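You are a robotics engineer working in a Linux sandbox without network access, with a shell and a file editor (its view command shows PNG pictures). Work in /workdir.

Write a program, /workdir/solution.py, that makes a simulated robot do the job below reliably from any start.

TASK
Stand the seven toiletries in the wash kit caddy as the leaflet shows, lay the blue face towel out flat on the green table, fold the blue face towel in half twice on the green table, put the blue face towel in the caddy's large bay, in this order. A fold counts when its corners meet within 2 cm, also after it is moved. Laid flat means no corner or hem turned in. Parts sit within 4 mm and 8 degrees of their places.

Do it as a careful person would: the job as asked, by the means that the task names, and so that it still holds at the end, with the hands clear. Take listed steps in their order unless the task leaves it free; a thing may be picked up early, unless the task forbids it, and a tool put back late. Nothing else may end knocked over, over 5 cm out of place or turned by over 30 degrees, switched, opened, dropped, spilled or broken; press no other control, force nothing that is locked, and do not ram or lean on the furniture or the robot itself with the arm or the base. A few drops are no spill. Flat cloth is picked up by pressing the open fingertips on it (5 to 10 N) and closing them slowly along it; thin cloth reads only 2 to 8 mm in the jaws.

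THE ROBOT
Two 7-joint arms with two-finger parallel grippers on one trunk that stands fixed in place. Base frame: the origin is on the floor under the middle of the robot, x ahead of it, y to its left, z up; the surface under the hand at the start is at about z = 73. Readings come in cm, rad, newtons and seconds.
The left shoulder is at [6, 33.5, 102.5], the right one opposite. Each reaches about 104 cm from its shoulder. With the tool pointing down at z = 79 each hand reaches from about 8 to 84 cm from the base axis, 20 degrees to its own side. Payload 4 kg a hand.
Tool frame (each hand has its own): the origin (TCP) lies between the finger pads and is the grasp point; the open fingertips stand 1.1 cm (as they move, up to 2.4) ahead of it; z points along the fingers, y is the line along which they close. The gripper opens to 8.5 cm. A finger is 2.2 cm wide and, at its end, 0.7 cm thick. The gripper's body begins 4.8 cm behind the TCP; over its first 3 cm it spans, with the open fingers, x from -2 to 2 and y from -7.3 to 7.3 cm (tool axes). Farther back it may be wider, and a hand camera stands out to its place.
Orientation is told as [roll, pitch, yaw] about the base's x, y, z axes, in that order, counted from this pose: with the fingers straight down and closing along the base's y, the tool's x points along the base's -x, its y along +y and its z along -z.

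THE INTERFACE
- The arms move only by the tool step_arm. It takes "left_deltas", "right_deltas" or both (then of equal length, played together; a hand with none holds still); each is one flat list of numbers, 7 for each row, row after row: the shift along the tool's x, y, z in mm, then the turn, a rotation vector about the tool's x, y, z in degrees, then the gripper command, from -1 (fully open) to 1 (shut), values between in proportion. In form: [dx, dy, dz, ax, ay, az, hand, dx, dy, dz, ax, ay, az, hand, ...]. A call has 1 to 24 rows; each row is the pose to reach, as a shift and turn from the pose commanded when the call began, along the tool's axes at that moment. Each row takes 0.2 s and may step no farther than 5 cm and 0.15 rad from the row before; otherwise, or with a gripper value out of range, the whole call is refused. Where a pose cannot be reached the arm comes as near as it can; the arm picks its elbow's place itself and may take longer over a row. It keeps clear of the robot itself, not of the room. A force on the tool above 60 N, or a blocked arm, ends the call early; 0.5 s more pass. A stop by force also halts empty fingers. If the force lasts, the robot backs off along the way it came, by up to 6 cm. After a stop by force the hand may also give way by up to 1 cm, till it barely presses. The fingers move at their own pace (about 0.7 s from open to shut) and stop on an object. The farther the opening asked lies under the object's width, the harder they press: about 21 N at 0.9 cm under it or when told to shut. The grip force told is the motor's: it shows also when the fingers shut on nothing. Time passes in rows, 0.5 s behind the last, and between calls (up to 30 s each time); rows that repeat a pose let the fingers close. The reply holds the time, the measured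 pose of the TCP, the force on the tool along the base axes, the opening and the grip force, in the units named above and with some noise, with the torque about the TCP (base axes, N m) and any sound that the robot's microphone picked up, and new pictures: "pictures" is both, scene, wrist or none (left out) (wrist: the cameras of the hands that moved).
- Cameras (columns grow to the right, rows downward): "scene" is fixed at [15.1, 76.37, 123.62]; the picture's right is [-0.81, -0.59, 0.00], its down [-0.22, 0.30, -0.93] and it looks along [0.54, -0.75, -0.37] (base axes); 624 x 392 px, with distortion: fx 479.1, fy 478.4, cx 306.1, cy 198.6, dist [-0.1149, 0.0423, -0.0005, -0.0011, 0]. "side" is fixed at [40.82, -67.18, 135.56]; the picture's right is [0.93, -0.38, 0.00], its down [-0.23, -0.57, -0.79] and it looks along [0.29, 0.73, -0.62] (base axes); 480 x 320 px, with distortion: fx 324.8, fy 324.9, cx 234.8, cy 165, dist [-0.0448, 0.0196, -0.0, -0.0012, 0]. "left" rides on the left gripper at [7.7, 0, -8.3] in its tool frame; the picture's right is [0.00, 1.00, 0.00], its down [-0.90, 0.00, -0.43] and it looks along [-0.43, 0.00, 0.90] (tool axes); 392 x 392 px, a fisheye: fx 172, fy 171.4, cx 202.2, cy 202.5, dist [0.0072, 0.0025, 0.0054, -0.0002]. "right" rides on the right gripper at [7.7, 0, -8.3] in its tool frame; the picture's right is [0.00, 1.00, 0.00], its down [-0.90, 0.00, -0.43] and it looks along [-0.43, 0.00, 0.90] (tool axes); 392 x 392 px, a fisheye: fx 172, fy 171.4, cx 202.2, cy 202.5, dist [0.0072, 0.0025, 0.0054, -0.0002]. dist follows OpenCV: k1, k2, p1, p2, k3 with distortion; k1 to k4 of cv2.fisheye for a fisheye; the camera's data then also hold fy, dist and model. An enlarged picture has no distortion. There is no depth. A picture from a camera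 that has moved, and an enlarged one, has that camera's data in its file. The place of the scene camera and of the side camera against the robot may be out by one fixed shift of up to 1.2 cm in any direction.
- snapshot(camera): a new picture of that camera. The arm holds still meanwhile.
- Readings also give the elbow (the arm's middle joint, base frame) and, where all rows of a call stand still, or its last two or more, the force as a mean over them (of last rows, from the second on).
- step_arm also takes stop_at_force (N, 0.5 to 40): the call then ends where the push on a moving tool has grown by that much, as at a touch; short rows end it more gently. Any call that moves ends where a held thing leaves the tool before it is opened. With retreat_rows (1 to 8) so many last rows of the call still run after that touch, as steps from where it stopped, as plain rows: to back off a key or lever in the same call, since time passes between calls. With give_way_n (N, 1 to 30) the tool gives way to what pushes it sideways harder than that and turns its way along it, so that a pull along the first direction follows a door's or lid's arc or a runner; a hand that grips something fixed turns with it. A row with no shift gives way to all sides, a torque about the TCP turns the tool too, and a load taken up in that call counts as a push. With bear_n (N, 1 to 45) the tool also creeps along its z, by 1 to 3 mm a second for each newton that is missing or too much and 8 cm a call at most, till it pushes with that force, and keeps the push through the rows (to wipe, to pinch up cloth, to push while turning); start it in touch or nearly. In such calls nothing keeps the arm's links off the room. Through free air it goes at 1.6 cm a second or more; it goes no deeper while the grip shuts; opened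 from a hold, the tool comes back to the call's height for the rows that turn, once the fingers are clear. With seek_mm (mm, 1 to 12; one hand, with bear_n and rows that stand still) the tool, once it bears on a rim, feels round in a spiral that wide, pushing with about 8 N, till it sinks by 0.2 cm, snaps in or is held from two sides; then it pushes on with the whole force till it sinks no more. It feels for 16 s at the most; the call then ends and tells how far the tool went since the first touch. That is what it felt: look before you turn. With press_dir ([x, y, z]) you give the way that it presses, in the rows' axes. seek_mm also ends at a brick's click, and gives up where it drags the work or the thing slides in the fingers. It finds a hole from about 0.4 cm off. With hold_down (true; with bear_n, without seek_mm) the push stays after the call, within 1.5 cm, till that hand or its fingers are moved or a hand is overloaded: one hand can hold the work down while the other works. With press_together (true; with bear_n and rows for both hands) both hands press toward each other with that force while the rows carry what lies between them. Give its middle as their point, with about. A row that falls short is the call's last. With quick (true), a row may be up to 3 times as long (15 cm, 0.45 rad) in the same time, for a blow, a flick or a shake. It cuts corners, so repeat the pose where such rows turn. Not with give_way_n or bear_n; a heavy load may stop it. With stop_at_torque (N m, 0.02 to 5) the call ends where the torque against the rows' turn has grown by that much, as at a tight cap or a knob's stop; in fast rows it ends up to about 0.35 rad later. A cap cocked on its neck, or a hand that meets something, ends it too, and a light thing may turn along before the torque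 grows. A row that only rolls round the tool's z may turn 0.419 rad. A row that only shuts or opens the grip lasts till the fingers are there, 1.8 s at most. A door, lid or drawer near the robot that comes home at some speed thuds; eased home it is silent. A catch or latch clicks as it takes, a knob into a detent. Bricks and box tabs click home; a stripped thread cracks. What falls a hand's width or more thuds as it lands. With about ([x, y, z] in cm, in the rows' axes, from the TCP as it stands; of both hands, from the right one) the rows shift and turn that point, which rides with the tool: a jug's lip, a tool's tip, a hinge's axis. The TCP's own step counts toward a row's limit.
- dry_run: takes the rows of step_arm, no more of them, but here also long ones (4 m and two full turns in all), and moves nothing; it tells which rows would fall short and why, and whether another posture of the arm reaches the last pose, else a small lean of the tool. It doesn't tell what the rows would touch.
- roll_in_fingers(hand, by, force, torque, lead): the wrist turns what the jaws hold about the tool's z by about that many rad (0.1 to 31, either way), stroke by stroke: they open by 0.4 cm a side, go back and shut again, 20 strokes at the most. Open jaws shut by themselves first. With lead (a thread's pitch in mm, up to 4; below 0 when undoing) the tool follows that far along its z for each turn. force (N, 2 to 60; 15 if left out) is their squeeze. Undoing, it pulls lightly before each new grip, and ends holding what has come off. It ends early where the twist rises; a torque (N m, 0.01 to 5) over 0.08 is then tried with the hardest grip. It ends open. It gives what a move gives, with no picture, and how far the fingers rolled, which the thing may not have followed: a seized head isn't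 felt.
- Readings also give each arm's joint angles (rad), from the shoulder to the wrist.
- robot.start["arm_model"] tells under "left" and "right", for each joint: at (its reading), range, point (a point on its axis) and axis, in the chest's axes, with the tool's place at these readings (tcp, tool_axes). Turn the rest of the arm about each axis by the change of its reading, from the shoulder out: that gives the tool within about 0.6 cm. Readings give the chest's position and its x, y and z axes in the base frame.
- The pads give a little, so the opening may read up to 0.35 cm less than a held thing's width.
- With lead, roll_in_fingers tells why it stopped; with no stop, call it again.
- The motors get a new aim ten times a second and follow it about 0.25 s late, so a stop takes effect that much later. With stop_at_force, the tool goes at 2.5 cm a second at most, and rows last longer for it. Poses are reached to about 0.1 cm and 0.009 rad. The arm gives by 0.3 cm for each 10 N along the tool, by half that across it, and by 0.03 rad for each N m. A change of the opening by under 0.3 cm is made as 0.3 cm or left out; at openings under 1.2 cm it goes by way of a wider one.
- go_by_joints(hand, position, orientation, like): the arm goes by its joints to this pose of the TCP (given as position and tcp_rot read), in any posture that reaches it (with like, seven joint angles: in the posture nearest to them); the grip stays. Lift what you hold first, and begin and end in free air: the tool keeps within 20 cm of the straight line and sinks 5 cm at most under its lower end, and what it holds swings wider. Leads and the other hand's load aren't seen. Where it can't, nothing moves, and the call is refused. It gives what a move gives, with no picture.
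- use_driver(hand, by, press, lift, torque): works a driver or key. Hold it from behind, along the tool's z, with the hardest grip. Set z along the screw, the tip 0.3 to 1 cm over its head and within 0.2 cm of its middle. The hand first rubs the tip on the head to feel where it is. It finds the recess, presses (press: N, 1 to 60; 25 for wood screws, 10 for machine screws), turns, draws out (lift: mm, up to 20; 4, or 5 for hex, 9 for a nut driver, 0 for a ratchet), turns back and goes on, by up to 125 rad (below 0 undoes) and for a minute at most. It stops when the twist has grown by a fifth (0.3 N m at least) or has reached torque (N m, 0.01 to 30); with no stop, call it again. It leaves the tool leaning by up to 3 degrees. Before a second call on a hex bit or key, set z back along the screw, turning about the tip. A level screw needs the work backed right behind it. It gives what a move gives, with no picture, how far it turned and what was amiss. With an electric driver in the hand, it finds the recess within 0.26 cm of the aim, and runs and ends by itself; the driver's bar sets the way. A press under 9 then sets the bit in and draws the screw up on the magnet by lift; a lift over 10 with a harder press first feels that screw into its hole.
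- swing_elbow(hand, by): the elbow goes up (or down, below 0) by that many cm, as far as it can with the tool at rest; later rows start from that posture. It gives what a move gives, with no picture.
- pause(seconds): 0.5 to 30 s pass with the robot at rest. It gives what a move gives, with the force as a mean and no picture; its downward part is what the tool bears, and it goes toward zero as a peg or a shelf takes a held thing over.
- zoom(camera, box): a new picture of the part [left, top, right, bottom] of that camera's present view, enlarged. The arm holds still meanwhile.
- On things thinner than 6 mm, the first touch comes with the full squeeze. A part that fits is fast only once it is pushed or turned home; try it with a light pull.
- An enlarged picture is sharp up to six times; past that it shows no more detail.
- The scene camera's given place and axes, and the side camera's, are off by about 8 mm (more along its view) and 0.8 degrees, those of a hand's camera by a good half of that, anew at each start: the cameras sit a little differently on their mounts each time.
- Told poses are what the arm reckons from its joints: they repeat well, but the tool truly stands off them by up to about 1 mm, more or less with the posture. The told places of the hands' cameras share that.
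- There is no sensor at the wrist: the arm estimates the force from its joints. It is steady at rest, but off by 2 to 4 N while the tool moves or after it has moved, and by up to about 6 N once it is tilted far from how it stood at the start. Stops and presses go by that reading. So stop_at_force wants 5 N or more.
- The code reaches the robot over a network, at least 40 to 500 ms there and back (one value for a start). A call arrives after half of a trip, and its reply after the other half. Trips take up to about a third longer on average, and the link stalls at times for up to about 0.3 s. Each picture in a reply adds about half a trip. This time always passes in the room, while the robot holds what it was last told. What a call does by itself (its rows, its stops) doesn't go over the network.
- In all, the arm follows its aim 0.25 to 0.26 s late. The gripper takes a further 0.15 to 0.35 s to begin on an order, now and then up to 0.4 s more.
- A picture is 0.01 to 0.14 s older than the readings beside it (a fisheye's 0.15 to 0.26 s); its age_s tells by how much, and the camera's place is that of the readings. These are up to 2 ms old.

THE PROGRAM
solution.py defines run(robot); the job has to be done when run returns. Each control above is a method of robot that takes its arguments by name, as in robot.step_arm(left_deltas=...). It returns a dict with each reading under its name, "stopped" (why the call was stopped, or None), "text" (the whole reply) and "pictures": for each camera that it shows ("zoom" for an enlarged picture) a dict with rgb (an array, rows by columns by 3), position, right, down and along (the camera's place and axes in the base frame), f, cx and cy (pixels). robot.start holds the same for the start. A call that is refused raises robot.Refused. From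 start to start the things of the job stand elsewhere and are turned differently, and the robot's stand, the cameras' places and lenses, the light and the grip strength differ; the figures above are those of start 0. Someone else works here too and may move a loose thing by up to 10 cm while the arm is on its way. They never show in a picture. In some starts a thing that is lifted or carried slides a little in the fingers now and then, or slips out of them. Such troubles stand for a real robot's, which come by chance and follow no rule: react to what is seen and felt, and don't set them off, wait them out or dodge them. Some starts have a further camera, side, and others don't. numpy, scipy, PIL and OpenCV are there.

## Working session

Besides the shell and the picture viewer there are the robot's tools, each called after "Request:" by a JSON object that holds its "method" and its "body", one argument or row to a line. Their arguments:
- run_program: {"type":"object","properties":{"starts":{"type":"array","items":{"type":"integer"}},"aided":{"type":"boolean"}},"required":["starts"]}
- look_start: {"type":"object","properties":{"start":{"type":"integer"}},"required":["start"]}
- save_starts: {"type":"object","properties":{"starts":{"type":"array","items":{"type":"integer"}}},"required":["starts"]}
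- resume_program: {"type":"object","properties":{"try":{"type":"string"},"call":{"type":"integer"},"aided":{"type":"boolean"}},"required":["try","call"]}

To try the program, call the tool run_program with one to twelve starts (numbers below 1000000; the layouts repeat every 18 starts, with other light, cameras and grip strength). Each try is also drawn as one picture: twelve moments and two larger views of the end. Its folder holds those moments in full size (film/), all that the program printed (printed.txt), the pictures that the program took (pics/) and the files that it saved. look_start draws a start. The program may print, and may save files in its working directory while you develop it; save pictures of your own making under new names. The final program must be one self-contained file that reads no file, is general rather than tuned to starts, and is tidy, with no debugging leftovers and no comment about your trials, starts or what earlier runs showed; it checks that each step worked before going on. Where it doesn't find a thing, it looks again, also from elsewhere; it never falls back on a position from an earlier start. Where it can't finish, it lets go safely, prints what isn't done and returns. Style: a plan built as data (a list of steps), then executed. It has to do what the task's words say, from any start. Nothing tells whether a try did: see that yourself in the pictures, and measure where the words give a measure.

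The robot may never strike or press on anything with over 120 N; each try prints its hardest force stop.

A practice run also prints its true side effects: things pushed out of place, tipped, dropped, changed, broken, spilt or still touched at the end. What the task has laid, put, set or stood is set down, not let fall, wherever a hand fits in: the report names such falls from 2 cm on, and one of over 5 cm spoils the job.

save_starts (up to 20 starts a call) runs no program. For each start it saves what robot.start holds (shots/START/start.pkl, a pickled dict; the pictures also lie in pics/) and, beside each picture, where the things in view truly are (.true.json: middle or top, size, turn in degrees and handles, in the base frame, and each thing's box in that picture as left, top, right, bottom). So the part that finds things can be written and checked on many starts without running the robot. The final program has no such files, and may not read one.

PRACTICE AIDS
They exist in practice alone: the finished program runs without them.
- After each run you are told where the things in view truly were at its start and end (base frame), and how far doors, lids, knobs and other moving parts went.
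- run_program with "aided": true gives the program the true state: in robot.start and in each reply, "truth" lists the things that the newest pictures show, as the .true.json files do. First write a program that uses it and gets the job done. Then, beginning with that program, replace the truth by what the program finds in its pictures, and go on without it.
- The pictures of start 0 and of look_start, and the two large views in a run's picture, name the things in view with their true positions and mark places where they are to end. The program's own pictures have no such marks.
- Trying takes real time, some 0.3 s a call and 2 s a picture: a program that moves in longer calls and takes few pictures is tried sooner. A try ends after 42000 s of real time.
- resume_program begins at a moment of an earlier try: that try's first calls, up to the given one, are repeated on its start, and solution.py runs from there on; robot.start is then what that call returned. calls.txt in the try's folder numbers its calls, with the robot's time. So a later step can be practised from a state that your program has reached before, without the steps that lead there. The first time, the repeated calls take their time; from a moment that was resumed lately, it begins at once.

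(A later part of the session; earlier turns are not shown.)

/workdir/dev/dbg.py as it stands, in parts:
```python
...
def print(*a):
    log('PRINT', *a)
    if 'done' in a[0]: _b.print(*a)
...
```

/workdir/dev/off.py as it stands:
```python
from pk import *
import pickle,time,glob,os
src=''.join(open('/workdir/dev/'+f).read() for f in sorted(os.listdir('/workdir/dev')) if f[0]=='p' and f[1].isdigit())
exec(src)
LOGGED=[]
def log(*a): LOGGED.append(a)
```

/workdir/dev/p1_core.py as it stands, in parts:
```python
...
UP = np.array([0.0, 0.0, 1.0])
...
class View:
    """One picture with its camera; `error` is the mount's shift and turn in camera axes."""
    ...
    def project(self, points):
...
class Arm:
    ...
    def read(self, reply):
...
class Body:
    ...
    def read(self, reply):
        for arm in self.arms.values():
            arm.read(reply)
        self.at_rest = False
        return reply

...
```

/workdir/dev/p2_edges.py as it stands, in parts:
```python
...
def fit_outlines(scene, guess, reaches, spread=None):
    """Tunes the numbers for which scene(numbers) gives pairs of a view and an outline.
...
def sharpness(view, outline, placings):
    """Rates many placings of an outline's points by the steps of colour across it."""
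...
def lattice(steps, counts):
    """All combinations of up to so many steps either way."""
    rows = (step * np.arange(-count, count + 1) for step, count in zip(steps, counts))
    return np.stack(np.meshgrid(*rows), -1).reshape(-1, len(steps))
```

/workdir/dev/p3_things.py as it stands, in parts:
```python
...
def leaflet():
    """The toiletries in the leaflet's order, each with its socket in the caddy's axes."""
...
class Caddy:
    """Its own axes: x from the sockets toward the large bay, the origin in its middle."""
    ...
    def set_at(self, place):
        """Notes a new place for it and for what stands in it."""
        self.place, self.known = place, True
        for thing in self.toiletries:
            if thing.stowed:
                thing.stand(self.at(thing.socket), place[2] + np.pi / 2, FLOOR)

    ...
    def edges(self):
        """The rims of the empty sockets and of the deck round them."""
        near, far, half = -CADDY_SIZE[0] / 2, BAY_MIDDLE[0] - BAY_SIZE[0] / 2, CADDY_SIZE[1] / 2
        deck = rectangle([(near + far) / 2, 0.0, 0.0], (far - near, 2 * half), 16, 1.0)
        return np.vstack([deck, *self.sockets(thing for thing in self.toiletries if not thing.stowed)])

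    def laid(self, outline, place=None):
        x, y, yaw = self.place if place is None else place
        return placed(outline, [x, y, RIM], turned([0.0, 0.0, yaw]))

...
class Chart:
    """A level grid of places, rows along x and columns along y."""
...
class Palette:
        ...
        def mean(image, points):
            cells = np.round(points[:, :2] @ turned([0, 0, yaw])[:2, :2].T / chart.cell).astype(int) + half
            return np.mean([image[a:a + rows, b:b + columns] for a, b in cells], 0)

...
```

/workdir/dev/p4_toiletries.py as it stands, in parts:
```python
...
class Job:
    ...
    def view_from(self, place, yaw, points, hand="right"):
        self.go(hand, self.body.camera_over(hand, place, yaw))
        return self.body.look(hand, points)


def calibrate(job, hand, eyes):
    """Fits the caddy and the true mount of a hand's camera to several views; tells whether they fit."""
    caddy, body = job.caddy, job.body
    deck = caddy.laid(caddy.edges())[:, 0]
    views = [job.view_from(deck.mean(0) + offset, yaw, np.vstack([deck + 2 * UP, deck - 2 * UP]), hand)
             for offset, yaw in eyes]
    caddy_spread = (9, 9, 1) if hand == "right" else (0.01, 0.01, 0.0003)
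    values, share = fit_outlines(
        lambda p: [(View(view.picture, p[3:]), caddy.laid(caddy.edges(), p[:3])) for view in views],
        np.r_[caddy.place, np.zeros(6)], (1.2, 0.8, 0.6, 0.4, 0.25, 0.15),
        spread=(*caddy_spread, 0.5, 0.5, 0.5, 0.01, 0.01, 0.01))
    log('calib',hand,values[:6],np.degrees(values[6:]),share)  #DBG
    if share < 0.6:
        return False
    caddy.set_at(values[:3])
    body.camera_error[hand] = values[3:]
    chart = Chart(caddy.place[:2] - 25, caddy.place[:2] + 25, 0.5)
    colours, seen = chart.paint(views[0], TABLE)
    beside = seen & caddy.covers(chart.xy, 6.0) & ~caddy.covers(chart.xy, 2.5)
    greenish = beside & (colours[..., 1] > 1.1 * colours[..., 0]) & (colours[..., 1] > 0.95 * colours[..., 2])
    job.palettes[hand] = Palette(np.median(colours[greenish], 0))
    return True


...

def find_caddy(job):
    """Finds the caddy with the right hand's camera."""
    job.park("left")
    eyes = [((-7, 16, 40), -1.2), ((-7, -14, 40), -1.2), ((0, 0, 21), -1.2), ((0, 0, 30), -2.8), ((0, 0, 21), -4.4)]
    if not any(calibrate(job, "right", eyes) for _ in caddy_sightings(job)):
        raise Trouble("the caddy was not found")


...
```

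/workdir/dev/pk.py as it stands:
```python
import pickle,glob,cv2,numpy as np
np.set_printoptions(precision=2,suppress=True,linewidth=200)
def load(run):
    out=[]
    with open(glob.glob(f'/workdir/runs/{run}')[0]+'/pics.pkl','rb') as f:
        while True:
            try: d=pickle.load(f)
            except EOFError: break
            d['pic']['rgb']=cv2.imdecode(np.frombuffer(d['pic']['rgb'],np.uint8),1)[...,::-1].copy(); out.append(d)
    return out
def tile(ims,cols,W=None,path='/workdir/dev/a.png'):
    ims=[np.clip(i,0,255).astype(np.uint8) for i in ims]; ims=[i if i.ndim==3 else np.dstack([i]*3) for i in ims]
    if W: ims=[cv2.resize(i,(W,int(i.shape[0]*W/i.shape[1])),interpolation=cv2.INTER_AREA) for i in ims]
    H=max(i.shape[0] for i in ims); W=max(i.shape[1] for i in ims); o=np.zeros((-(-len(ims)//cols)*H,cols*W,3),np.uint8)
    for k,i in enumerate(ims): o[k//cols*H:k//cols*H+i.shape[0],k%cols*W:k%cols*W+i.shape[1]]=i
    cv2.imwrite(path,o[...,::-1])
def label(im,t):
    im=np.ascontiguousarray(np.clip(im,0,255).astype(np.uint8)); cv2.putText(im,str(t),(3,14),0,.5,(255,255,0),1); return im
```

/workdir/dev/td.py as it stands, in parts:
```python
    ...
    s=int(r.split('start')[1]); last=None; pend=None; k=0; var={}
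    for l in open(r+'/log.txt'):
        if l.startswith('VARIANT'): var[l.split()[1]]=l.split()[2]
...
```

```bash
cd /workdir/dev && cat > t23.py <<'E'
from off import *
import sys,re
for run in sys.argv[1:]:
    P=load(run); L=open(glob.glob(f'/workdir/runs/{run}')[0]+'/log.txt').read()
    spots=[np.array(m.split(),float) for m in re.findall(r'^spot \[(.*?)\]',L,re.M)]
    pics=[p for p in P if p['by'].startswith('calibrate') and 'find_caddy' in p['by']][-5:]
    caddy=Caddy(leaflet()); views=[View(p['pic']) for p in pics]
    for sh in sorted(lattice((0.9,0.9,0),(1,1,0)),key=np.linalg.norm):
        t=time.time()
        values,share=fit_outlines(lambda p: [(View(view.picture, p[3:]), caddy.laid(caddy.edges(), p[:3])) for view in views], np.r_[spots[-1]+sh,np.zeros(6)],(1.2,0.8,0.6,0.4,0.25,0.15),spread=(9,9,1,.5,.5,.5,.01,.01,.01))
        print(run,sh,values[:6],round(share,2),round(time.time()-t,1))
E
python3 t23.py 014_start216 014_start222
```

```text
Traceback (most recent call last):
  File "/workdir/dev/t23.py", line 10, in <module>
    values,share=fit_outlines(lambda p: [(View(view.picture, p[3:]), caddy.laid(caddy.edges(), p[:3])) for view in views], np.r_[spots[-1]+sh,np.zeros(6)],(1.2,0.8,0.6,0.4,0.25,0.15),spread=(9,9,1,.5,.5,.5,.01,.01,.01))
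                 ~~~~~~~~~~~~^^^^^^^^^^^^^^^^^^^^^^^^^^^^^^^^^^^^^^^^^^^^^^^^^^^^^^^^^^^^^^^^^^^^^^^^^^^^^^^^^^^^^^^^^^^^^^^^^^^^^^^^^^^^^^^^^^^^^^^^^^^^^^^^^^^^^^^^^^^^^^^^^^^^^^^^^^^^^^^^^^^^^^^^^^^^^^^^^^^^^^^^^^^^^^
  File "<string>", line 452, in fit_outlines
  File "<string>", line 452, in <lambda>
  File "<string>", line 450, in misses
ValueError: need at least one array to concatenate
```

```bash
cd /workdir/dev && sed -i "s/p\['by'\].startswith('calibrate') and 'find_caddy' in p\['by'\]/'calibrate<find' in p['by']/" t23.py && python3 t23.py 014_start216 014_start222
```

```text
014_start216 [0. 0. 0.] [ 67.23 -17.04  -0.    -0.38  -0.01  -0.16] 0.61 4.5
014_start216 [ 0.  -0.9  0. ] [ 67.39 -17.99  -0.    -0.57   0.84   0.24] 0.62 4.3
014_start216 [-0.9  0.   0. ] [ 66.7  -17.06  -0.    -0.87  -0.17  -0.24] 0.61 4.4
014_start216 [0.9 0.  0. ] [ 68.34 -17.02  -0.     0.67   0.32  -0.  ] 0.94 1.9
014_start216 [0.  0.9 0. ] [ 68.34 -17.02  -0.     0.67   0.32  -0.  ] 0.94 2.3
014_start216 [-0.9 -0.9  0. ] [ 66.7  -17.06  -0.    -0.87  -0.17  -0.24] 0.61 5.3
014_start216 [ 0.9 -0.9  0. ] [ 67.4  -17.98  -0.    -0.55   0.83   0.25] 0.62 5.1
014_start216 [-0.9  0.9  0. ] [ 67.13 -15.85  -0.    -0.03  -1.05  -0.66] 0.62 4.8
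014_start216 [0.9 0.9 0. ] [ 68.34 -17.02  -0.     0.67   0.32  -0.  ] 0.94 2.0
014_start222 [0. 0. 0.] [ 64.23 -32.91  -0.     0.51   0.69  -1.22] 0.61 5.2
014_start222 [ 0.  -0.9  0. ] [ 64.22 -32.91  -0.     0.5    0.69  -1.23] 0.61 6.6
014_start222 [-0.9  0.   0. ] [ 64.23 -32.91  -0.     0.5    0.69  -1.23] 0.61 3.2
014_start222 [0.9 0.  0. ] [ 64.53 -33.15   0.     0.71   1.    -1.08] 0.61 3.5
014_start222 [0.  0.9 0. ] [ 63.51 -32.16   0.     0.1   -0.17  -1.63] 0.65 3.8
014_start222 [-0.9 -0.9  0. ] [ 63.38 -34.23  -0.    -0.76   1.53  -0.82] 0.61 3.3
014_start222 [ 0.9 -0.9  0. ] [ 64.75 -34.13  -0.     1.33  -0.23   0.84] 0.12 2.8
014_start222 [-0.9  0.9  0. ] [ 63.32 -31.98   0.    -0.02  -0.4   -1.73] 0.93 2.2
014_start222 [0.9 0.9 0. ] [ 64.98 -32.25  -0.02  -0.18   1.83  -0.97] 0.11 3.9
```

```bash
cd /workdir/dev && python3 - <<'E'
import re
s=open('p4_toiletries.py').read()
a=s.index('def calibrate(job'); b=s.index('    chart = Chart(caddy.place[:2] - 25')
s=s[:a]+'''def fit_mount(caddy, views):
    """Fits the caddy's place and the camera's true mount together: those nine numbers, and how well they fit."""
    def scene(numbers):
        return [(View(view.picture, numbers[3:]), caddy.laid(caddy.edges(), numbers[:3])) for view in views]

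    guess, spread = np.r_[caddy.place, np.zeros(6)], np.array([9, 9, 1, 0.5, 0.5, 0.5, 0.01, 0.01, 0.01])
    shifts, rough = lattice((0.12, 0.12, 0.0), (24, 24, 0)), []
    for view, edges in scene(guess):
        placings = edges[:, 0] + shifts[:, None]
        rough.append(view.project(placings[sharpness(view, edges, placings).argmax()]))

    def misses(numbers):
        pixels = np.array([view.project(edges[:, 0]) for view, edges in scene(numbers)])
        return np.r_[(pixels - rough).mean(1).ravel(), (numbers - guess) / spread * [1, 1, 50, *np.ones(6)]]

    start = least_squares(misses, guess, loss="soft_l1", f_scale=3.0).x
    return fit_outlines(scene, start, (0.8, 0.6, 0.4, 0.25, 0.15), spread)


def calibrate(job, hand, eyes):
    """Measures a hand's camera, its mount and its colours, on the caddy; tells whether that worked."""
    caddy = job.caddy
    deck = caddy.laid(caddy.edges())[:, 0]
    views = [job.view_from(deck.mean(0) + offset, yaw, np.vstack([deck + 2 * UP, deck - 2 * UP]), hand)
             for offset, yaw in eyes]
    numbers, share = fit_mount(caddy, views)
    log('calib',hand,numbers[:6],np.degrees(numbers[6:]),share)  #DBG
    if share < 0.8:
        return False
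    if hand == "right":
        caddy.set_at(numbers[:3])
    job.body.camera_error[hand] = numbers[3:]
'''+s[b:]
open('p4_toiletries.py','w').write(s)
E
cat > t23.py <<'E'
from off import *
import sys,re
for run in sorted(glob.glob('/workdir/runs/'+sys.argv[1])):
    run=run.split('/')[-1]
    L=open(f'/workdir/runs/{run}/log.txt').read(); P=[]
    with open(f'/workdir/runs/{run}/pics.pkl','rb') as f:
        for _ in range(22):
            d=pickle.load(f); d['pic']['rgb']=cv2.imdecode(np.frombuffer(d['pic']['rgb'],np.uint8),1)[...,::-1].copy(); P.append(d)
    spots=[np.array(m.split(),float) for m in re.findall(r'^spot \[(.*?)\]',L,re.M)]
    caddy=Caddy(leaflet()); caddy.place=spots[0]; o=''
    for cam,n in (('right',5),('left',4)):
        pics=[p for p in P if 'calibrate<' in p['by'] and p['cam']==cam][:n]
        t=time.time(); v,share=fit_mount(caddy,[View(p['pic']) for p in pics]); caddy.place=v[:3]
        o+=f' {v[:6]} {share:.2f} {time.time()-t:.0f}s'
    print(run,o)
E
python3 t23.py '014*' & python3 t23.py '01[13]*' > /tmp/o2; wait; cat /tmp/o2
```

```text
014_start216  [ 68.34 -17.02  -0.     0.67   0.32  -0.  ] 0.94 5s [ 68.41 -17.11   0.     0.4   -0.34  -0.1 ] 0.95 3s
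014_start217  [ 58.5  -25.01   0.03  -0.04  -0.05  -0.18] 0.95 3s [ 58.48 -25.     0.03   0.16   0.46   0.81] 0.95 3s
014_start218  [ 57.4  -15.98   0.02  -0.5    0.29   0.02] 0.95 4s [ 57.44 -15.99   0.02  -0.63   0.13  -0.67] 0.95 3s
014_start219  [ 58.46 -29.1   -0.06   0.24   0.24   0.14] 0.94 4s [ 58.54 -29.01  -0.06   0.45   0.28  -0.14] 0.94 3s
014_start220  [ 63.51 -25.91  -0.06   0.19  -0.01   0.65] 0.94 3s [ 63.39 -26.06  -0.06   0.34  -0.04   0.52] 0.95 2s
014_start221  [ 58.3  -27.1   -0.    -0.72   0.05   0.34] 0.94 4s [ 58.14 -26.97   0.    -0.13   0.26  -1.38] 0.95 3s
014_start222  [ 63.32 -31.98   0.    -0.02  -0.4   -1.73] 0.93 4s [ 63.21 -32.04  -0.     0.39   0.23   0.97] 0.95 3s
014_start223  [ 53.21 -22.11  -0.     0.24  -0.08   0.73] 0.93 5s [ 53.39 -21.89   0.01  -0.23   0.08  -0.7 ] 0.95 3s
014_start224  [ 58.92 -26.56  -0.05   0.56   0.13   0.19] 0.94 4s [ 58.99 -26.49  -0.05   0.02   0.24  -0.15] 0.94 3s
014_start225  [ 58.95 -15.53   0.05   0.29   0.38   1.1 ] 0.93 4s [ 59.   -15.4    0.05   0.26   0.28   0.15] 0.96 3s
014_start226  [ 53.51 -16.26  -0.01  -0.14  -0.35  -0.41] 0.95 5s [ 53.52 -16.28  -0.01  -0.17   0.4    1.15] 0.94 4s
014_start227  [ 61.21 -27.7   -0.03   0.27  -0.49  -0.87] 0.95 4s [ 61.3  -27.64  -0.02   0.69  -0.     0.41] 0.95 3s
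011_start146  [ 57.35 -15.85   0.02  -0.18   0.4   -0.75] 0.94 5s [ 57.36 -15.98   0.02   0.34   0.24   0.21] 0.95 3s
011_start147  [ 58.4  -29.2   -0.06  -0.15  -0.13   1.14] 0.86 7s [ 58.47 -29.05  -0.06   0.74   0.33  -0.67] 0.94 3s
011_start148  [ 63.47 -25.76  -0.05  -0.2   -0.3    0.94] 0.94 3s [ 63.47 -25.82  -0.05   0.03   0.28  -0.11] 0.95 3s
011_start152  [ 58.93 -26.48  -0.05  -0.65  -0.63   0.49] 0.94 4s [ 58.92 -26.4   -0.05  -0.01   0.47  -0.11] 0.95 2s
011_start154  [ 53.55 -16.21  -0.01   0.19   0.17  -0.55] 0.95 3s [ 53.58 -16.15  -0.01  -0.74  -0.43  -0.08] 0.95 2s
011_start157  [ 58.32 -16.96   0.     0.05  -0.02  -0.12] 0.94 3s [ 58.34 -16.99  -0.    -0.3    0.13   0.16] 0.95 2s
011_start158  [ 62.35 -31.44   0.1   -0.22   0.12  -0.2 ] 0.94 3s [ 62.34 -31.47   0.1   -0.7    0.03   0.02] 0.97 3s
011_start159  [ 63.61 -19.81   0.01  -0.13  -0.2   -0.06] 0.94 3s [ 63.56 -19.85   0.    -0.08  -0.05   0.02] 0.95 3s
011_start161  [ 63.85 -21.63   0.01   0.06   0.26   0.24] 0.94 4s [ 63.86 -21.57   0.01   0.16  -0.18  -0.77] 0.94 3s
013_start198  [ 68.39 -17.18  -0.     0.12  -0.29   0.13] 0.94 4s [ 68.31 -16.99  -0.     0.14   0.03  -0.67] 0.95 3s
013_start199  [ 58.5  -24.95   0.03   0.14  -0.04  -0.57] 0.94 4s [ 58.58 -24.9    0.03  -0.64   0.18   1.07] 0.95 3s
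013_start200  [ 57.39 -15.98   0.02   0.04   0.02   0.03] 0.94 4s [ 57.43 -15.94   0.02  -0.02  -0.06  -0.28] 0.95 3s
013_start201  [ 58.58 -28.97  -0.06   0.41  -0.27  -0.35] 0.94 4s [ 58.36 -29.11  -0.06  -0.27  -0.29   0.04] 0.95 2s
013_start202  [ 63.34 -25.83  -0.06   0.21  -0.32  -0.03] 0.93 2s [ 63.53 -25.78  -0.05  -0.07  -0.1    0.02] 0.94 2s
013_start203  [ 58.3  -27.02  -0.    -0.34  -0.29   0.17] 0.94 2s [ 58.34 -27.04  -0.     0.08   0.4    1.06] 0.95 2s
013_start204  [ 63.24 -31.96   0.    -0.44  -0.59   0.36] 0.95 3s [ 63.22 -32.11  -0.     0.26  -0.1    0.21] 0.95 2s
013_start205  [ 53.34 -22.02  -0.    -0.31  -0.08   0.05] 0.94 2s [ 53.32 -21.99  -0.     0.01   0.21  -0.57] 0.95 2s
013_start206  [ 58.95 -26.43  -0.05  -0.28  -0.31   0.46] 0.95 3s [ 59.   -26.44  -0.05  -0.07   0.18   0.03] 0.95 2s
013_start207  [ 58.95 -15.51   0.05  -0.06   0.12  -0.3 ] 0.95 3s [ 58.96 -15.35   0.05  -0.18   0.1   -0.09] 0.95 2s
013_start208  [ 53.63 -16.28  -0.01  -0.16   0.2   -0.07] 0.94 2s [ 53.62 -16.19  -0.01  -0.2    0.03  -0.06] 0.95 2s
013_start209  [ 61.13 -27.82  -0.03  -0.34  -0.26   1.03] 0.94 3s [ 61.21 -27.83  -0.02  -0.3   -0.31   0.43] 0.95 2s
```

```bash
cd /workdir/dev && sed -i 's/if share < 0.8:/if share < 0.75:/' p4_toiletries.py; for s in 219 223 224 225 227; do echo "=== $s"; grep -nE "^(INJECT|PRINT|LYING|low |across|lay |stowed|way round|SLID|SEEK)" ../runs/014_start$s/log.txt | cut -c1-190 | head -45; done; cat t16.py
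```

```text
=== 219
69:INJECT shampoo bottle bay
77:PRINT stand the shampoo bottle in the caddy: the shampoo bottle slipped out of the fingers
90:way round [4.79, 5.44]
91:LYING shampoo bottle err [-0.04  0.04  0.  ] at [ 66.1 -34.3  74.8] yaw -88 {'yaw': 2.0, 'tilt': 91}
92:low 0.28236126494334773 [ 66.13 -36.66  76.1    0.96   0.03  -1.54] [ 66.07 -34.66  80.2    0.61   0.02  -4.68]
93:across 2.633638844273775 [ 66.06 -34.26  76.06   0.     0.    -4.68]
98:lay (np.float64(1.487959738832241), array([ 63.21, -30.8 ,  76.01,   0.  ,   0.  ,  -4.8 ]))
115:way round [4.87, 5.57]
116:LYING shampoo bottle err [ 0.14 -0.03  0.  ] at [ 63.2 -30.8  74.8] yaw -94 {'yaw': -4.0, 'tilt': 91}
117:low 1.5822344837548838 [ 63.17 -33.22  76.1    0.96  -0.07  -1.64] [ 63.31 -31.23  80.2    0.61  -0.04  -4.78]
183:PRINT stand the shampoo bottle in the caddy: the shampoo bottle was not found
237:PRINT stand the shampoo bottle in the caddy: the shampoo bottle was not found
291:PRINT stand the shampoo bottle in the caddy: the shampoo bottle was not found
345:PRINT stand the shampoo bottle in the caddy: the shampoo bottle was not found
399:PRINT stand the shampoo bottle in the caddy: the shampoo bottle was not found
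453:PRINT stand the shampoo bottle in the caddy: the shampoo bottle was not found
502:stowed cologne bottle True
541:stowed mouthwash bottle True
578:stowed lotion bottle True
601:INJECT soap box bay
609:PRINT stand the soap box in the caddy: the soap box slipped out of the fingers
652:stowed soap box True
679:SLID [0.04 0.02 4.91]
684:SLID [-0.    0.02  4.81]
700:stowed talc box True
747:stowed toothpaste box True
904:PRINT put the towel in the large bay: stopped in row 1 (right hand): the force on the tool passed its limit at 67 N (the readings are from after the stop); the commanded pose is now the 
925:PRINT put the towel in the large bay: the towel has moved
943:PRINT put the towel in the large bay: the towel has moved
961:PRINT put the towel in the large bay: the towel has moved
970:PRINT not done: stand the shampoo bottle in the caddy
971:PRINT not done: put the towel in the large bay
=== 223
92:stowed shampoo bottle True
115:SLID [-0.   -0.02  5.99]
131:stowed cologne bottle True
153:INJECT mouthwash bottle bay
161:PRINT stand the mouthwash bottle in the caddy: the mouthwash bottle slipped out of the fingers
174:way round [5.33, 5.14]
175:LYING mouthwash bottle err [-0.02 -0.21  0.05] at [ 57.5 -18.2  75. ] yaw 72 {'yaw': 161.0, 'tilt': 91}
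176:low -2.6403939893112867 [ 58.08 -16.6   76.1   -0.91   0.3   -5.03] [ 57.45 -18.5   79.2   -0.58   0.19  -1.89]
177:across 2.7931239339397353 [ 57.48 -18.41  76.02   0.     0.    -1.89]
184:lay (np.float64(1.465225599141389), array([ 58.09, -23.62,  76.01,  -0.  ,   0.  ,  -1.54]))
201:way round [5.25, 4.98]
202:LYING mouthwash bottle err [ 0.08 -0.19  0.05] at [ 58.1 -23.4  75. ] yaw 92 {'yaw': 179.0, 'tilt': 91}
203:low 1.8848917886413712 [ 58.13 -21.69  76.1   -0.96  -0.03  -4.68] [ 58.19 -23.69  79.2   -0.61  -0.02  -1.54]
264:stowed mouthwash bottle True
302:stowed lotion bottle True
352:stowed soap box True
371:SLID [-0.    0.01  4.83]
392:stowed talc box True
408:INJECT toothpaste box origin
416:PRINT stand the toothpaste box in the caddy: the toothpaste box slipped out of the fingers
431:way round [0.2, 0.03]
432:LYING toothpaste box err [ 0.03 -0.14  0.  ] at [ 32.8 -16.4  74.5] yaw 115 {'yaw': -66.0, 'tilt': 90}
433:low 3.9935141636550635 [ 31.48 -13.58  76.1   -0.87  -0.4   -4.28] [ 32.31 -15.4   81.9   -0.56  -0.25  -1.14]
434:across 0.9563816730643652 [ 32.   -14.72  75.69   0.     0.    -1.14]
442:lay (np.float64(1.4847672050283205), array([ 59.49, -21.81,  76.14,   0.  ,   0.  ,  -1.29]))
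462:way round [0.11, 0.01]
463:LYING toothpaste box err [-0.04 -0.03  0.  ] at [ 60.  -23.6  74.9] yaw 106 {'yaw': -139.0, 'tilt': 90}
464:low 1.929080082822776 [ 59.07 -20.5   76.1   -0.92  -0.26  -4.43] [ 59.62 -22.42  81.9   -0.59  -0.17  -1.29]
509:SLID [ 0.53 -0.01  9.77]
514:SLID [ 0.53 -0.01 10.4 ]
529:stowed toothpaste box False
530:PRINT stand the toothpaste box in the caddy: the check failed
547:PRINT stand the toothpaste box in the caddy: the toothpaste box has moved
564:PRINT stand the toothpaste box in the caddy: the toothpaste box has moved
578:way round [0.06, 0.13]
579:LYING toothpaste box err [-0.06 -2.14 -3.1 ] at [ 41.2 -24.3  79.7] yaw -94 {'yaw': -90.0, 'tilt': 23}
580:low 0.0 [ 40.91 -29.68  76.1    0.96  -0.07  -1.64] [ 41.06 -27.68  81.9    0.61  -0.04  -4.78]
581:across 0.0 [ 41.14 -26.44  78.05   0.     0.    -1.64]
582:PRINT stand the toothpaste box in the caddy: there is no room to take the toothpaste box
595:way round [-0.02, -0.24]
596:LYING toothpaste box err [-0.1  0.1 -3.1] at [ 41.2 -24.3  79.7] yaw 92 {'yaw': -90.0, 'tilt': 23}
597:low 0.0 [ 41.01 -20.95  76.1   -0.96  -0.03  -4.68] [ 41.07 -22.95  81.9   -0.61  -0.02  -1.54]
598:across 0.0 [ 41.1  -24.2   78.05   0.     0.    -1.54]
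599:PRINT stand the toothpaste box in the caddy: there is no room to take the toothpaste box
612:way round [0.05, 0.14]
=== 224
88:stowed shampoo bottle True
130:stowed cologne bottle True
164:stowed mouthwash bottle True
181:INJECT lotion bottle bay
189:PRINT stand the lotion bottle in the caddy: the lotion bottle slipped out of the fingers
202:way round [5.55, 5.44]
203:LYING lotion bottle err [-0.04 -0.18  0.1 ] at [ 61.8 -21.4  74.5] yaw 97 {'yaw': 8.0, 'tilt': 91}
204:low 0.2829091783204826 [ 61.51 -19.6   76.1   -0.95  -0.12  -4.58] [ 61.76 -21.58  79.4   -0.61  -0.08  -1.44]
205:across 0.9703188263292848 [ 61.76 -21.58  76.09   0.     0.    -1.44]
212:lay (np.float64(1.4901146097506242), array([ 65.64, -28.39,  76.17,  -0.  ,  -0.  ,  -1.34]))
229:way round [5.43, 5.27]
230:LYING lotion bottle err [-0.15 -0.17  0.1 ] at [ 65.7 -28.2  74.5] yaw 106 {'yaw': 16.0, 'tilt': 91}
231:low 1.8323227536905673 [ 65.   -26.45  76.1   -0.92  -0.26  -4.43] [ 65.55 -28.37  79.4   -0.59  -0.17  -1.29]
313:stowed lotion bottle True
337:INJECT soap box bay
345:PRINT stand the soap box in the caddy: the soap box slipped out of the fingers
366:PRINT stand the soap box in the caddy: the soap box has moved
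380:way round [0.12, -0.07]
381:LYING soap box err [0.05 1.51 0.4 ] at [ 58.4 -23.4  75.5] yaw 3 {'yaw': 92.0, 'tilt': 73}
382:low -11.376178250220535 [ 60.05 -21.81  76.1   -0.05   0.96   0.05] [ 58.05 -21.91  78.6   -0.03   0.61  -3.09]
383:across 1.706942498707362 [ 58.45 -21.89  76.11   0.     0.    -3.09]
387:PRINT stand the soap box in the caddy: the fingers did not get round the soap box
401:way round [0.22, 0.07]
402:LYING soap box err [-0.11  1.59  0.4 ] at [ 58.4 -23.4  75.5] yaw 178 {'yaw': 92.0, 'tilt': 73}
403:low 0.0 [ 56.69 -21.74  76.1   -0.04  -0.96  -3.18] [ 58.69 -21.83  78.6   -0.03  -0.61  -0.04]
404:across 1.784606995534811 [ 58.29 -21.81  76.11   0.     0.    -3.18]
408:PRINT stand the soap box in the caddy: the fingers did not get round the soap box
422:way round [0.08, -0.01]
423:LYING soap box err [-0.27  1.43  0.4 ] at [ 58.4 -23.4  75.5] yaw 6 {'yaw': 92.0, 'tilt': 73}
424:low -10.923297579012656 [ 59.72 -21.81  76.1   -0.1    0.96   0.1 ] [ 57.73 -22.01  78.6   -0.06   0.61  -3.04]
425:across 1.2642857504672353 [ 58.13 -21.97  76.11   0.     0.    -3.04]
429:PRINT stand the soap box in the caddy: the fingers did not get round the soap box
444:PRINT stand the soap box in the caddy: the soap box has moved
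458:way round [0.01, 0.19]
459:LYING soap box err [-0.16  1.43  0.4 ] at [ 58.4 -23.4  75.5] yaw 180 {'yaw': 92.0, 'tilt': 73}
460:low 0.0 [ 56.64 -21.97  76.1   -0.    -0.96  -3.14] [ 58.64 -21.97  78.6   -0.    -0.61   0.  ]
461:across 1.630877839329283 [ 58.24 -21.97  76.11   0.     0.    -3.14]
465:PRINT stand the soap box in the caddy: the fingers did not get round the soap box
495:SLID [-0.05  0.09  6.41]
515:stowed talc box True
559:stowed toothpaste box True
775:PRINT not done: stand the soap box in the caddy
=== 225
95:stowed shampoo bottle True
133:stowed cologne bottle True
167:stowed mouthwash bottle True
204:stowed lotion bottle True
231:INJECT soap box bay
239:PRINT stand the soap box in the caddy: the soap box slipped out of the fingers
259:way round [0.03, 0.23]
260:LYING soap box err [ 0.36 -0.31  0.  ] at [ 68.7 -15.6  74.5] yaw -5 {'yaw': -92.0, 'tilt': 90}
261:low -32.97113600163307 [ 70.65 -16.06  76.1    0.09   0.96  -0.09] [ 68.66 -15.88  78.6    0.06   0.61  -3.23]
262:across 2.3807881345693334 [ 69.06 -15.91  75.82   0.     0.    -3.23]
268:lay (np.float64(1.3540289090910929), array([ 63.85, -16.74,  75.76,  -0.  ,   0.  ,  -4.69]))
293:way round [-0.05, 0.33]
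294:LYING soap box err [1.27 0.43 1.4 ] at [ 63.8 -16.2  74.5] yaw -85 {'yaw': -176.0, 'tilt': 90}
295:low 1.3769512432004456 [ 65.2  -17.37  76.1    0.96   0.08  -1.49] [ 65.04 -15.38  78.6    0.61   0.05  -4.63]
301:PRINT stand the soap box in the caddy: the fingers did not get round the soap box
315:way round [0.02, 0.32]
316:LYING soap box err [1.47 0.15 1.4 ] at [ 63.8 -16.2  74.5] yaw -91 {'yaw': -176.0, 'tilt': 90}
317:low 1.6509139860732664 [ 65.24 -17.65  76.1    0.96  -0.02  -1.59] [ 65.28 -15.65  78.6    0.61  -0.01  -4.73]
321:PRINT stand the soap box in the caddy: the fingers did not get round the soap box
335:way round [-0.04, 0.36]
336:LYING soap box err [1.19 0.11 1.4 ] at [ 63.8 -16.2  74.5] yaw -85 {'yaw': -176.0, 'tilt': 90}
337:low 1.440564196947297 [ 65.12 -17.69  76.1    0.96   0.08  -1.49] [ 64.96 -15.7   78.6    0.61   0.05  -4.63]
341:PRINT stand the soap box in the caddy: the fingers did not get round the soap box
355:way round [-0.03, 0.38]
356:LYING soap box err [-0.05 -0.41  0.  ] at [ 63.8 -16.2  74.5] yaw -85 {'yaw': -176.0, 'tilt': 90}
357:low 1.9213408063739783 [ 63.88 -18.21  76.1    0.96   0.08  -1.49] [ 63.72 -16.22  78.6    0.61   0.05  -4.63]
419:stowed soap box True
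434:INJECT talc box bay
442:PRINT stand the talc box in the caddy: the talc box slipped out of the fingers
457:way round [0.2, 0.04]
458:LYING talc box err [-3.66 -4.75  0.6 ] at [57.9 -8.7 76.7] yaw 95 {'yaw': 63.0, 'tilt': 72}
459:low 0.0 [ 54.1  -11.66  76.1   -0.96  -0.08  -4.63] [ 54.25 -13.65  79.    -0.61  -0.05  -1.49]
460:across 0.0 [ 54.24 -13.45  78.11   0.     0.    -1.49]
461:PRINT stand the talc box in the caddy: there is no room to take the talc box
474:way round [0.25, 0.04]
475:LYING talc box err [-3.82 -4.79  0.6 ] at [57.9 -8.7 76.7] yaw 95 {'yaw': 63.0, 'tilt': 72}
476:low 0.0 [ 53.94 -11.7   76.1   -0.96  -0.08  -4.63] [ 54.09 -13.69  79.    -0.61  -0.05  -1.49]
477:across 0.0 [ 54.08 -13.49  78.11   0.     0.    -1.49]
478:PRINT stand the talc box in the caddy: there is no room to take the talc box
491:way round [0.16, 0.02]
492:LYING talc box err [-3.86 -4.71  0.6 ] at [57.9 -8.7 76.7] yaw 95 {'yaw': 63.0, 'tilt': 72}
493:low 0.0 [ 53.9  -11.62  76.1   -0.96  -0.08  -4.63] [ 54.05 -13.61  79.    -0.61  -0.05  -1.49]
494:across 0.0 [ 54.04 -13.41  78.11   0.     0.    -1.49]
495:PRINT stand the talc box in the caddy: there is no room to take the talc box
508:way round [0.08, -0.1]
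=== 227
91:stowed shampoo bottle True
131:stowed cologne bottle True
146:INJECT mouthwash bottle deck
152:PRINT stand the mouthwash bottle in the caddy: the mouthwash bottle slipped out of the fingers
163:PRINT stand the mouthwash bottle in the caddy: there is no room to take the mouthwash bottle
173:PRINT stand the mouthwash bottle in the caddy: there is no room to take the mouthwash bottle
183:PRINT stand the mouthwash bottle in the caddy: there is no room to take the mouthwash bottle
193:PRINT stand the mouthwash bottle in the caddy: there is no room to take the mouthwash bottle
203:PRINT stand the mouthwash bottle in the caddy: there is no room to take the mouthwash bottle
213:PRINT stand the mouthwash bottle in the caddy: there is no room to take the mouthwash bottle
229:INJECT lotion bottle bay
237:PRINT stand the lotion bottle in the caddy: the lotion bottle slipped out of the fingers
255:way round [5.58, 5.44]
256:LYING lotion bottle err [0.05 0.04 0.1 ] at [ 66.4 -22.5  74.5] yaw 109 {'yaw': 21.0, 'tilt': 91}
257:low 0.12739135129456547 [ 65.81 -20.57  76.1   -0.91  -0.31  -4.38] [ 66.45 -22.46  79.4   -0.58  -0.2   -1.24]
258:across 1.9477147263922978 [ 66.45 -22.46  76.09   0.     0.    -4.38]
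263:lay (np.float64(1.4926859172840095), array([ 67.98, -29.38,  76.09,   0.01,  -0.  ,  -4.46]))
280:way round [5.56, 5.39]
281:LYING lotion bottle err [0.02 0.   0.1 ] at [ 68.  -29.4  74.5] yaw 106 {'yaw': 17.0, 'tilt': 91}
282:low 2.3383470501466928 [ 67.46 -27.47  76.1   -0.92  -0.26  -4.43] [ 68.02 -29.4   79.4   -0.59  -0.17  -1.29]
342:SLID [0.01 0.06 5.41]
359:stowed lotion bottle True
388:SLID [-0.01  0.05  4.56]
408:stowed soap box True
427:SLID [-0.06 -0.01  5.39]
445:stowed talc box True
465:SLID [-0.02  0.03 10.76]
482:stowed toothpaste box True
526:PRINT lay the towel out flat: the check failed
754:PRINT not done: stand the mouthwash bottle in the caddy
from off import *
import sys
ims=[]
D=load(sys.argv[1])
for d in D:
    if d['kind']=='zoom' and d['cam']=='right': ims.append((d['n'],d['by'][:12],d['pic']['rgb']))
if len(sys.argv)<3: print(' '.join(f'{n}:{b}' for n,b,_ in ims))
sel=[i for i in ims if i[0] in map(int,sys.argv[2:])]
if sel: tile([label(cv2.resize(i[2],(380,int(380*i[2].shape[0]/i[2].shape[1])),interpolation=cv2.INTER_AREA),i[0]) for i in sel],min(4,len(sel)))
```

```bash
cd /workdir/dev && sed -n 117,140p ../runs/014_start219/log.txt | cut -c1-210; echo; sed -n 495,531p ../runs/014_start223/log.txt | cut -c1-210; python3 t16.py 014_start219 | cut -c1-900;  python3 t16.py 014_start223 | tr ' ' '\n' | sed -n 60,110p | tr '\n' ' '
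```

```text
low 1.5822344837548838 [ 63.17 -33.22  76.1    0.96  -0.07  -1.64] [ 63.31 -31.23  80.2    0.61  -0.04  -4.78]
#101 210s go_b swing<go<set_upright<attempt<execute R[ 63.23 -33.25  95.  ][  0   0 -94] F[2 0 0] w3.52 g0 q[-0.2  0.7 -0.3  1.1  0.2  1.3  1.4]
#102 211s step go<set_upright<attempt<execute R[ 63.15 -33.14  95.08][  0   0 -94] F[2 0 0] w4.24 g0 q[-0.2  0.7 -0.3  1.2  0.2  1.3  1.4]
#103 215s step set_upright<attempt<execute R[ 63.14 -33.27  80.01][  0  55 -94] F[ 4  0 -2] w4.24 g0 q[-0.7  1.3 -0.6  1.2 -0.3  1.2  2.1]
#104 217s step take<set_upright<attempt<execute R[ 63.13 -33.25  76.06][  0  55 -94] F[ 5  1 -1] w4.24 g0 q[-0.7  1.3 -0.6  1.2 -0.3  1.1  2.1]
#105 219s step grip<take<set_upright<attempt<execute R[ 63.13 -33.27  76.13][ -1  55 -94] F[ 4  3 -1] w2.72 g18 q[-0.7  1.3 -0.6  1.2 -0.3  1.1  2.1]
#106 224s step set_upright<attempt<execute R[ 63.24 -32.64  83.76][-26 -30 129] F[ 4  1 -2] w2.72 g18 q[-0.3  0.9  0.   1.3 -0.7  1.2 -0.3]
#107 226s step set_upright<attempt<execute R[ 63.27 -32.6   83.73][  0 -35  86] F[2 0 0] w2.72 g18 q[-0.2  0.9  0.2  1.3 -0.8  1.2 -0.9]
#108 229s step lower<set_down<set_upright<attempt<execute R[ 63.24 -32.56  80.29][  0 -35  86] F[2 1 2] w2.72 g18 q[-0.2  1.   0.2  1.3 -0.8  1.2 -0.9]
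#109 231s step grip<release<set_down<set_upright<attempt<execute R[ 63.22 -32.57  80.13][  0 -35  86] F[3 0 0] w3.56 g0 q[-0.2  1.   0.2  1.3 -0.8  1.2 -0.9]
#110 232s step release<set_down<set_upright<attempt<execute R[ 63.22 -32.6   86.65][  0 -35  86] F[ 4  0 -1] w3.56 g0 q[-0.2  0.9  0.2  1.3 -0.8  1.3 -1. ]
#111 234s step rise<go<view_of<look_round<locate<attempt<execute R[ 63.25 -32.6   93.06][ 0  0 86] F[2 0 0] w3.56 g0 q[ 0.2  0.7  0.5  1.2 -0.3  1.3 -1.4]
#112 236s step go<view_of<look_round<locate<attempt<execute R[ 63.9  -23.42  94.47][ 0  0 86] F[ 2  0 -1] w3.56 g0 q[ 0.4  0.8  0.5  1.1 -0.3  1.3 -1.6]
#114 237s zoom view_of<look_round<locate<attempt<execute
fit_standing shampoo bottle [ 63.24 -31.21  -0.  ] 1.0
colours 1.0 0.0
fit_standing shampoo bottle [ 58.49 -34.27  -0.  ] 0.25
fit_lying shampoo bottle 0 [ 57.95 -38.     3.05] [0.91 0.91 0.   0.  ]
#115 238s step rise<go<survey<find_toiletries<locate<attempt<execute R[ 63.88 -23.48  95.01][ 0  0 86] F[ 2  0 -2] w3.56 g0 q[ 0.4  0.8  0.5  1.1 -0.3  1.4 -1.6]
#116 249s go_b swing<go<survey<find_toiletries<locate<attempt<execute R[ 44.52 -50.68 105.52][  0   0 -90] F[0 0 0] w3.56 g0 q[-0.7  0.3 -0.4  1.5  0.1  1.4  1.9]
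#117 250s step go<survey<find_toiletries<locate<attempt<execute R[ 44.43 -50.75 105.5 ][  0   0 -90] F[ 1 -1  0] w3.56 g0 q[-0.7  0.3 -0.4  1.5  0.1  1.4  1.9]
#119 251s zoom survey<find_toiletries<locate<attempt<execute
#120 253s step go<survey<find_toiletries<locate<attempt<execute R[ 39.54 -32.66 105.53][  0   0 -90] F[ 2 -1 -1] w3.56 g0 q[-0.5  0.1 -0.5  1.7  0.1  1.3  1.5]
#122 255s zoom survey<find_toiletries<locate<attempt<execute

#395 673s step pick<attempt<execute R[ 59.61 -22.4   87.14][  0   0 106] F[1 1 0] w3.4 g0 q[ 0.1  0.7 -0.2  1.4  0.2  1.  -1.6]
#397 674s zoom pick<attempt<execute
still 1.0 0.0
#398 678s step take<pick<attempt<execute R[ 59.7  -22.34  81.26][  0   0 105] F[1 2 0] w3.4 g0 q[ 0.1  0.8 -0.2  1.4  0.2  0.9 -1.6]
#399 679s step settle<take<pick<attempt<execute R[ 59.68 -22.34  81.14][  0   0 105] F[1 2 0] w3.4 g0 q[ 0.1  0.8 -0.2  1.4  0.2  0.9 -1.6]
#400 680s step settle<take<pick<attempt<execute R[ 59.64 -22.43  81.28][  0   0 106] F[1 1 1] w3.4 g0 q[ 0.1  0.8 -0.2  1.4  0.2  0.9 -1.6]
#401 682s step grip<take<pick<attempt<execute R[ 59.64 -22.42  81.27][  0   0 106] F[1 1 1] w2.36 g16 q[ 0.1  0.8 -0.2  1.4  0.2  0.9 -1.6]
#403 683s zoom picture<study<pick<attempt<execute
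gripped [-0.   -0.01  7.87] True
carry 83.2 [ 50.38 -22.57]
#404 687s step carry<insert<attempt<execute R[ 41.09 -22.61  91.12][ 0  0 90] F[1 2 2] w2.36 g16 q[ 0.1  0.3 -0.2  2.   0.1  0.9 -1.9]
#405 690s step insert<attempt<execute R[ 41.1  -22.75  86.3 ][ 0  0 90] F[ 0  2 -1] w2.36 g16 q[ 0.1  0.4 -0.2  2.   0.1  0.7 -2. ]
#407 691s zoom picture<insert<attempt<execute
slide [0.   1.92 3.9 ] 0.76 -0.57
SLID [ 0.53 -0.01  9.77]
caddy [ 0.03 -0.    0.  ] 0.67 9
#408 693s step insert<attempt<execute R[ 41.2  -22.87  85.85][ 0 -4 90] F[0 1 0] w2.36 g16 q[ 0.   0.4 -0.2  2.1  0.   0.7 -1.9]
#410 694s zoom picture<insert<attempt<execute
slide [0.   0.62 0.  ] 0.75 0.35
SLID [ 0.53 -0.01 10.4 ]
caddy [-0.  0.  0.] 0.89 9
#411 697s step settle<insert<attempt<execute R[ 41.07 -22.91  86.07][ 0 -4 90] F[ 0  0 -1] w2.36 g15 q[ 0.   0.4 -0.2  2.1  0.   0.7 -1.9]
#412 698s step settle<insert<attempt<execute R[ 41.2  -22.85  86.16][ 0 -4 90] F[1 1 0] w2.36 g15 q[ 0.   0.4 -0.2  2.1  0.1  0.7 -1.9]
#413 699s step settle<insert<attempt<execute R[ 41.06 -22.88  86.02][ 0 -4 90] F[1 1 1] w2.36 g15 q[ 0.   0.4 -0.2  2.1  0.1  0.7 -1.9]
#414 700s step settle<insert<attempt<execute R[ 41.25 -22.87  86.16][ 0 -4 90] F[1 0 0] w2.36 g16 q[ 0.   0.4 -0.3  2.1  0.   0.7 -1.9]
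#415 702s step lower<insert<attempt<execute R[ 41.21 -22.83  85.12][ 0 -4 90] F[-1  1 -1] w2.36 g15 q[ 0.   0.4 -0.2  2.1  0.1  0.6 -1.9]
entered -0.6949348393225421 [-0.6  0.6 -1. ]
#416 704s step lower<insert<attempt<execute R[ 41.19 -22.88  83.7 ][ 0 -4 90] F[ 0  2 -1] w2.36 g16 q[ 0.   0.5 -0.2  2.1  0.1  0.6 -1.9]
#417 706s step grip<release<insert<attempt<execute R[ 41.19 -22.89  83.7 ][ 0 -4 90] F[0 2 0] w3.08 g0 q[ 0.   0.5 -0.2  2.1  0.1  0.6 -1.9]
#418 708s step release<insert<attempt<execute R[ 41.22 -22.96  90.21][ 0 -4 90] F[1 0 0] w3.08 g0 q[ 0.   0.3 -0.2  2.   0.   0.8 -1.8]
#419 708s step rise<go<look_down_on<is_stowed<attempt<execute R[ 41.21 -22.93  92.38][ 0  0 90] F[ 2  2 -1] w3.08 g0 q[ 0.1  0.3 -0.2  1.9  0.1  0.9 -1.9]
#420 710s step go<look_down_on<is_stowed<attempt<execute R[ 41.2  -14.97  92.43][ 0  0 90] F[ 1  1 -1] w3.08 g0 q[ 0.3  0.4 -0.3  1.9  0.1  0.9 -2.2]
#422 712s zoom look_down_on<is_stowed<attempt<execute
fit_standing toothpaste box [ 41.04 -23.83   1.73] 0.44
stowed toothpaste box False
PRINT stand the toothpaste box in the caddy: the check failed
#423 714s step rise<go<view_of<look_round<locate<attempt<execute R[ 41.19 -14.96  92.95][ 0  0 90] F[ 0  0 -1] w3.08 g0 q[ 0.3  0.4 -0.3  1.8  0.1  1.  -2.2]
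5:_note<caddy_ 8:_note<calibr 11:_note<calibr 14:_note<calibr 18:_note<calibr 21:_note<calibr 42:_note<survey 45:_note<survey 48:_note<survey 51:_note<look_d 57:_note<look_d 60:_note<pick<a 64:_note<pictur 76:_note<view_o 79:_note<view_o 82:_note<view_o 94:_note<view_o 97:_note<view_o 100:_note<view_o 114:_note<view_o 119:_note<survey 122:_note<survey 125:_note<survey 128:_note<survey 131:_note<survey 134:_note<survey 137:_note<survey 140:_note<survey 143:_note<survey 146:_note<view_o 149:_note<view_o 152:_note<survey 155:_note<survey 158:_note<survey 161:_note<survey 164:_note<survey 167:_note<survey 170:_note<survey 173:_note<survey 176:_note<survey 179:_note<view_o 182:_note<view_o 185:_note<survey 188:_note<survey 191:_note<survey 194:_note<survey 197:_note<survey 200:_note<survey 203:_note<survey 206:_note<survey 209:_note<survey 212:_note<view_o 215:_note<view_o 218:_note<survey 22
322:_note<look_d 325:_note<pick<a 329:_note<pictur 341:_note<view_o 344:_note<view_o 347:_note<view_o 363:_note<view_o 366:_note<view_o 369:_note<view_o 384:_note<view_o 387:_note<look_d 394:_note<look_d 397:_note<pick<a 403:_note<pictur 407:_note<pictur 410:_note<pictur 422:_note<look_d 426:_note<view_o 429:_note<look_d 435:_note<look_d 438:_note<view_o 441:_note<look_d 444:_note<look_d 447:_note<pick<a 451:_note<view_o 454:_note<view_o 457:_note<view_o 460:_note<view_o 463:_note<view_o 466:_note<view_o 469:_note<view_o 472:_note<view_o 475:_note<view_o 479:_note<find_t 486:_note<watch_ 491:_note<still_ 512:_note<watch_ 517:_note<still_ 526:_note<corner 539:_note<watch_ 558:_note<watch_ 580:_note<watch_ 585:_note<lies_t 588:_note<still_ 607:_note<lies_i 610:_note<lies_i 613:_note<lies_i 617:_note<lies_i 
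```

```bash
cd /workdir/dev && python3 t16.py 014_start219 100 114 119 146 && cp a.png /tmp/a1.png && python3 t16.py 014_start223 403 407 410 422 && cp a.png /tmp/a2.png && python3 - <<'E'
import cv2,numpy as np
a,b=cv2.imread('/tmp/a1.png'),cv2.imread('/tmp/a2.png'); cv2.imwrite('/workdir/dev/a.png',np.vstack([a,b]))
from pk import *
D=load('014_start219')
for d in D:
    if d['n'] in (114,119,146): print(d['n'],d['truth']['shampoo bottle'])
E
```

```text
114 {'name': 'shampoo bottle', 'centre': [63.2, -31.2, 77.8], 'size': [2.8, 2.8, 8.8], 'yaw': 105.0, 'tilt': 0, 'foot_top_z': [73.4, 82.2]}
119 {'name': 'shampoo bottle', 'centre': [63.2, -31.2, 77.8], 'size': [2.8, 2.8, 8.8], 'yaw': 105.0, 'tilt': 0, 'foot_top_z': [73.4, 82.2]}
146 {'name': 'shampoo bottle', 'centre': [63.2, -31.2, 77.8], 'size': [2.8, 2.8, 8.8], 'yaw': 105.0, 'tilt': 0, 'foot_top_z': [73.4, 82.2]}
```

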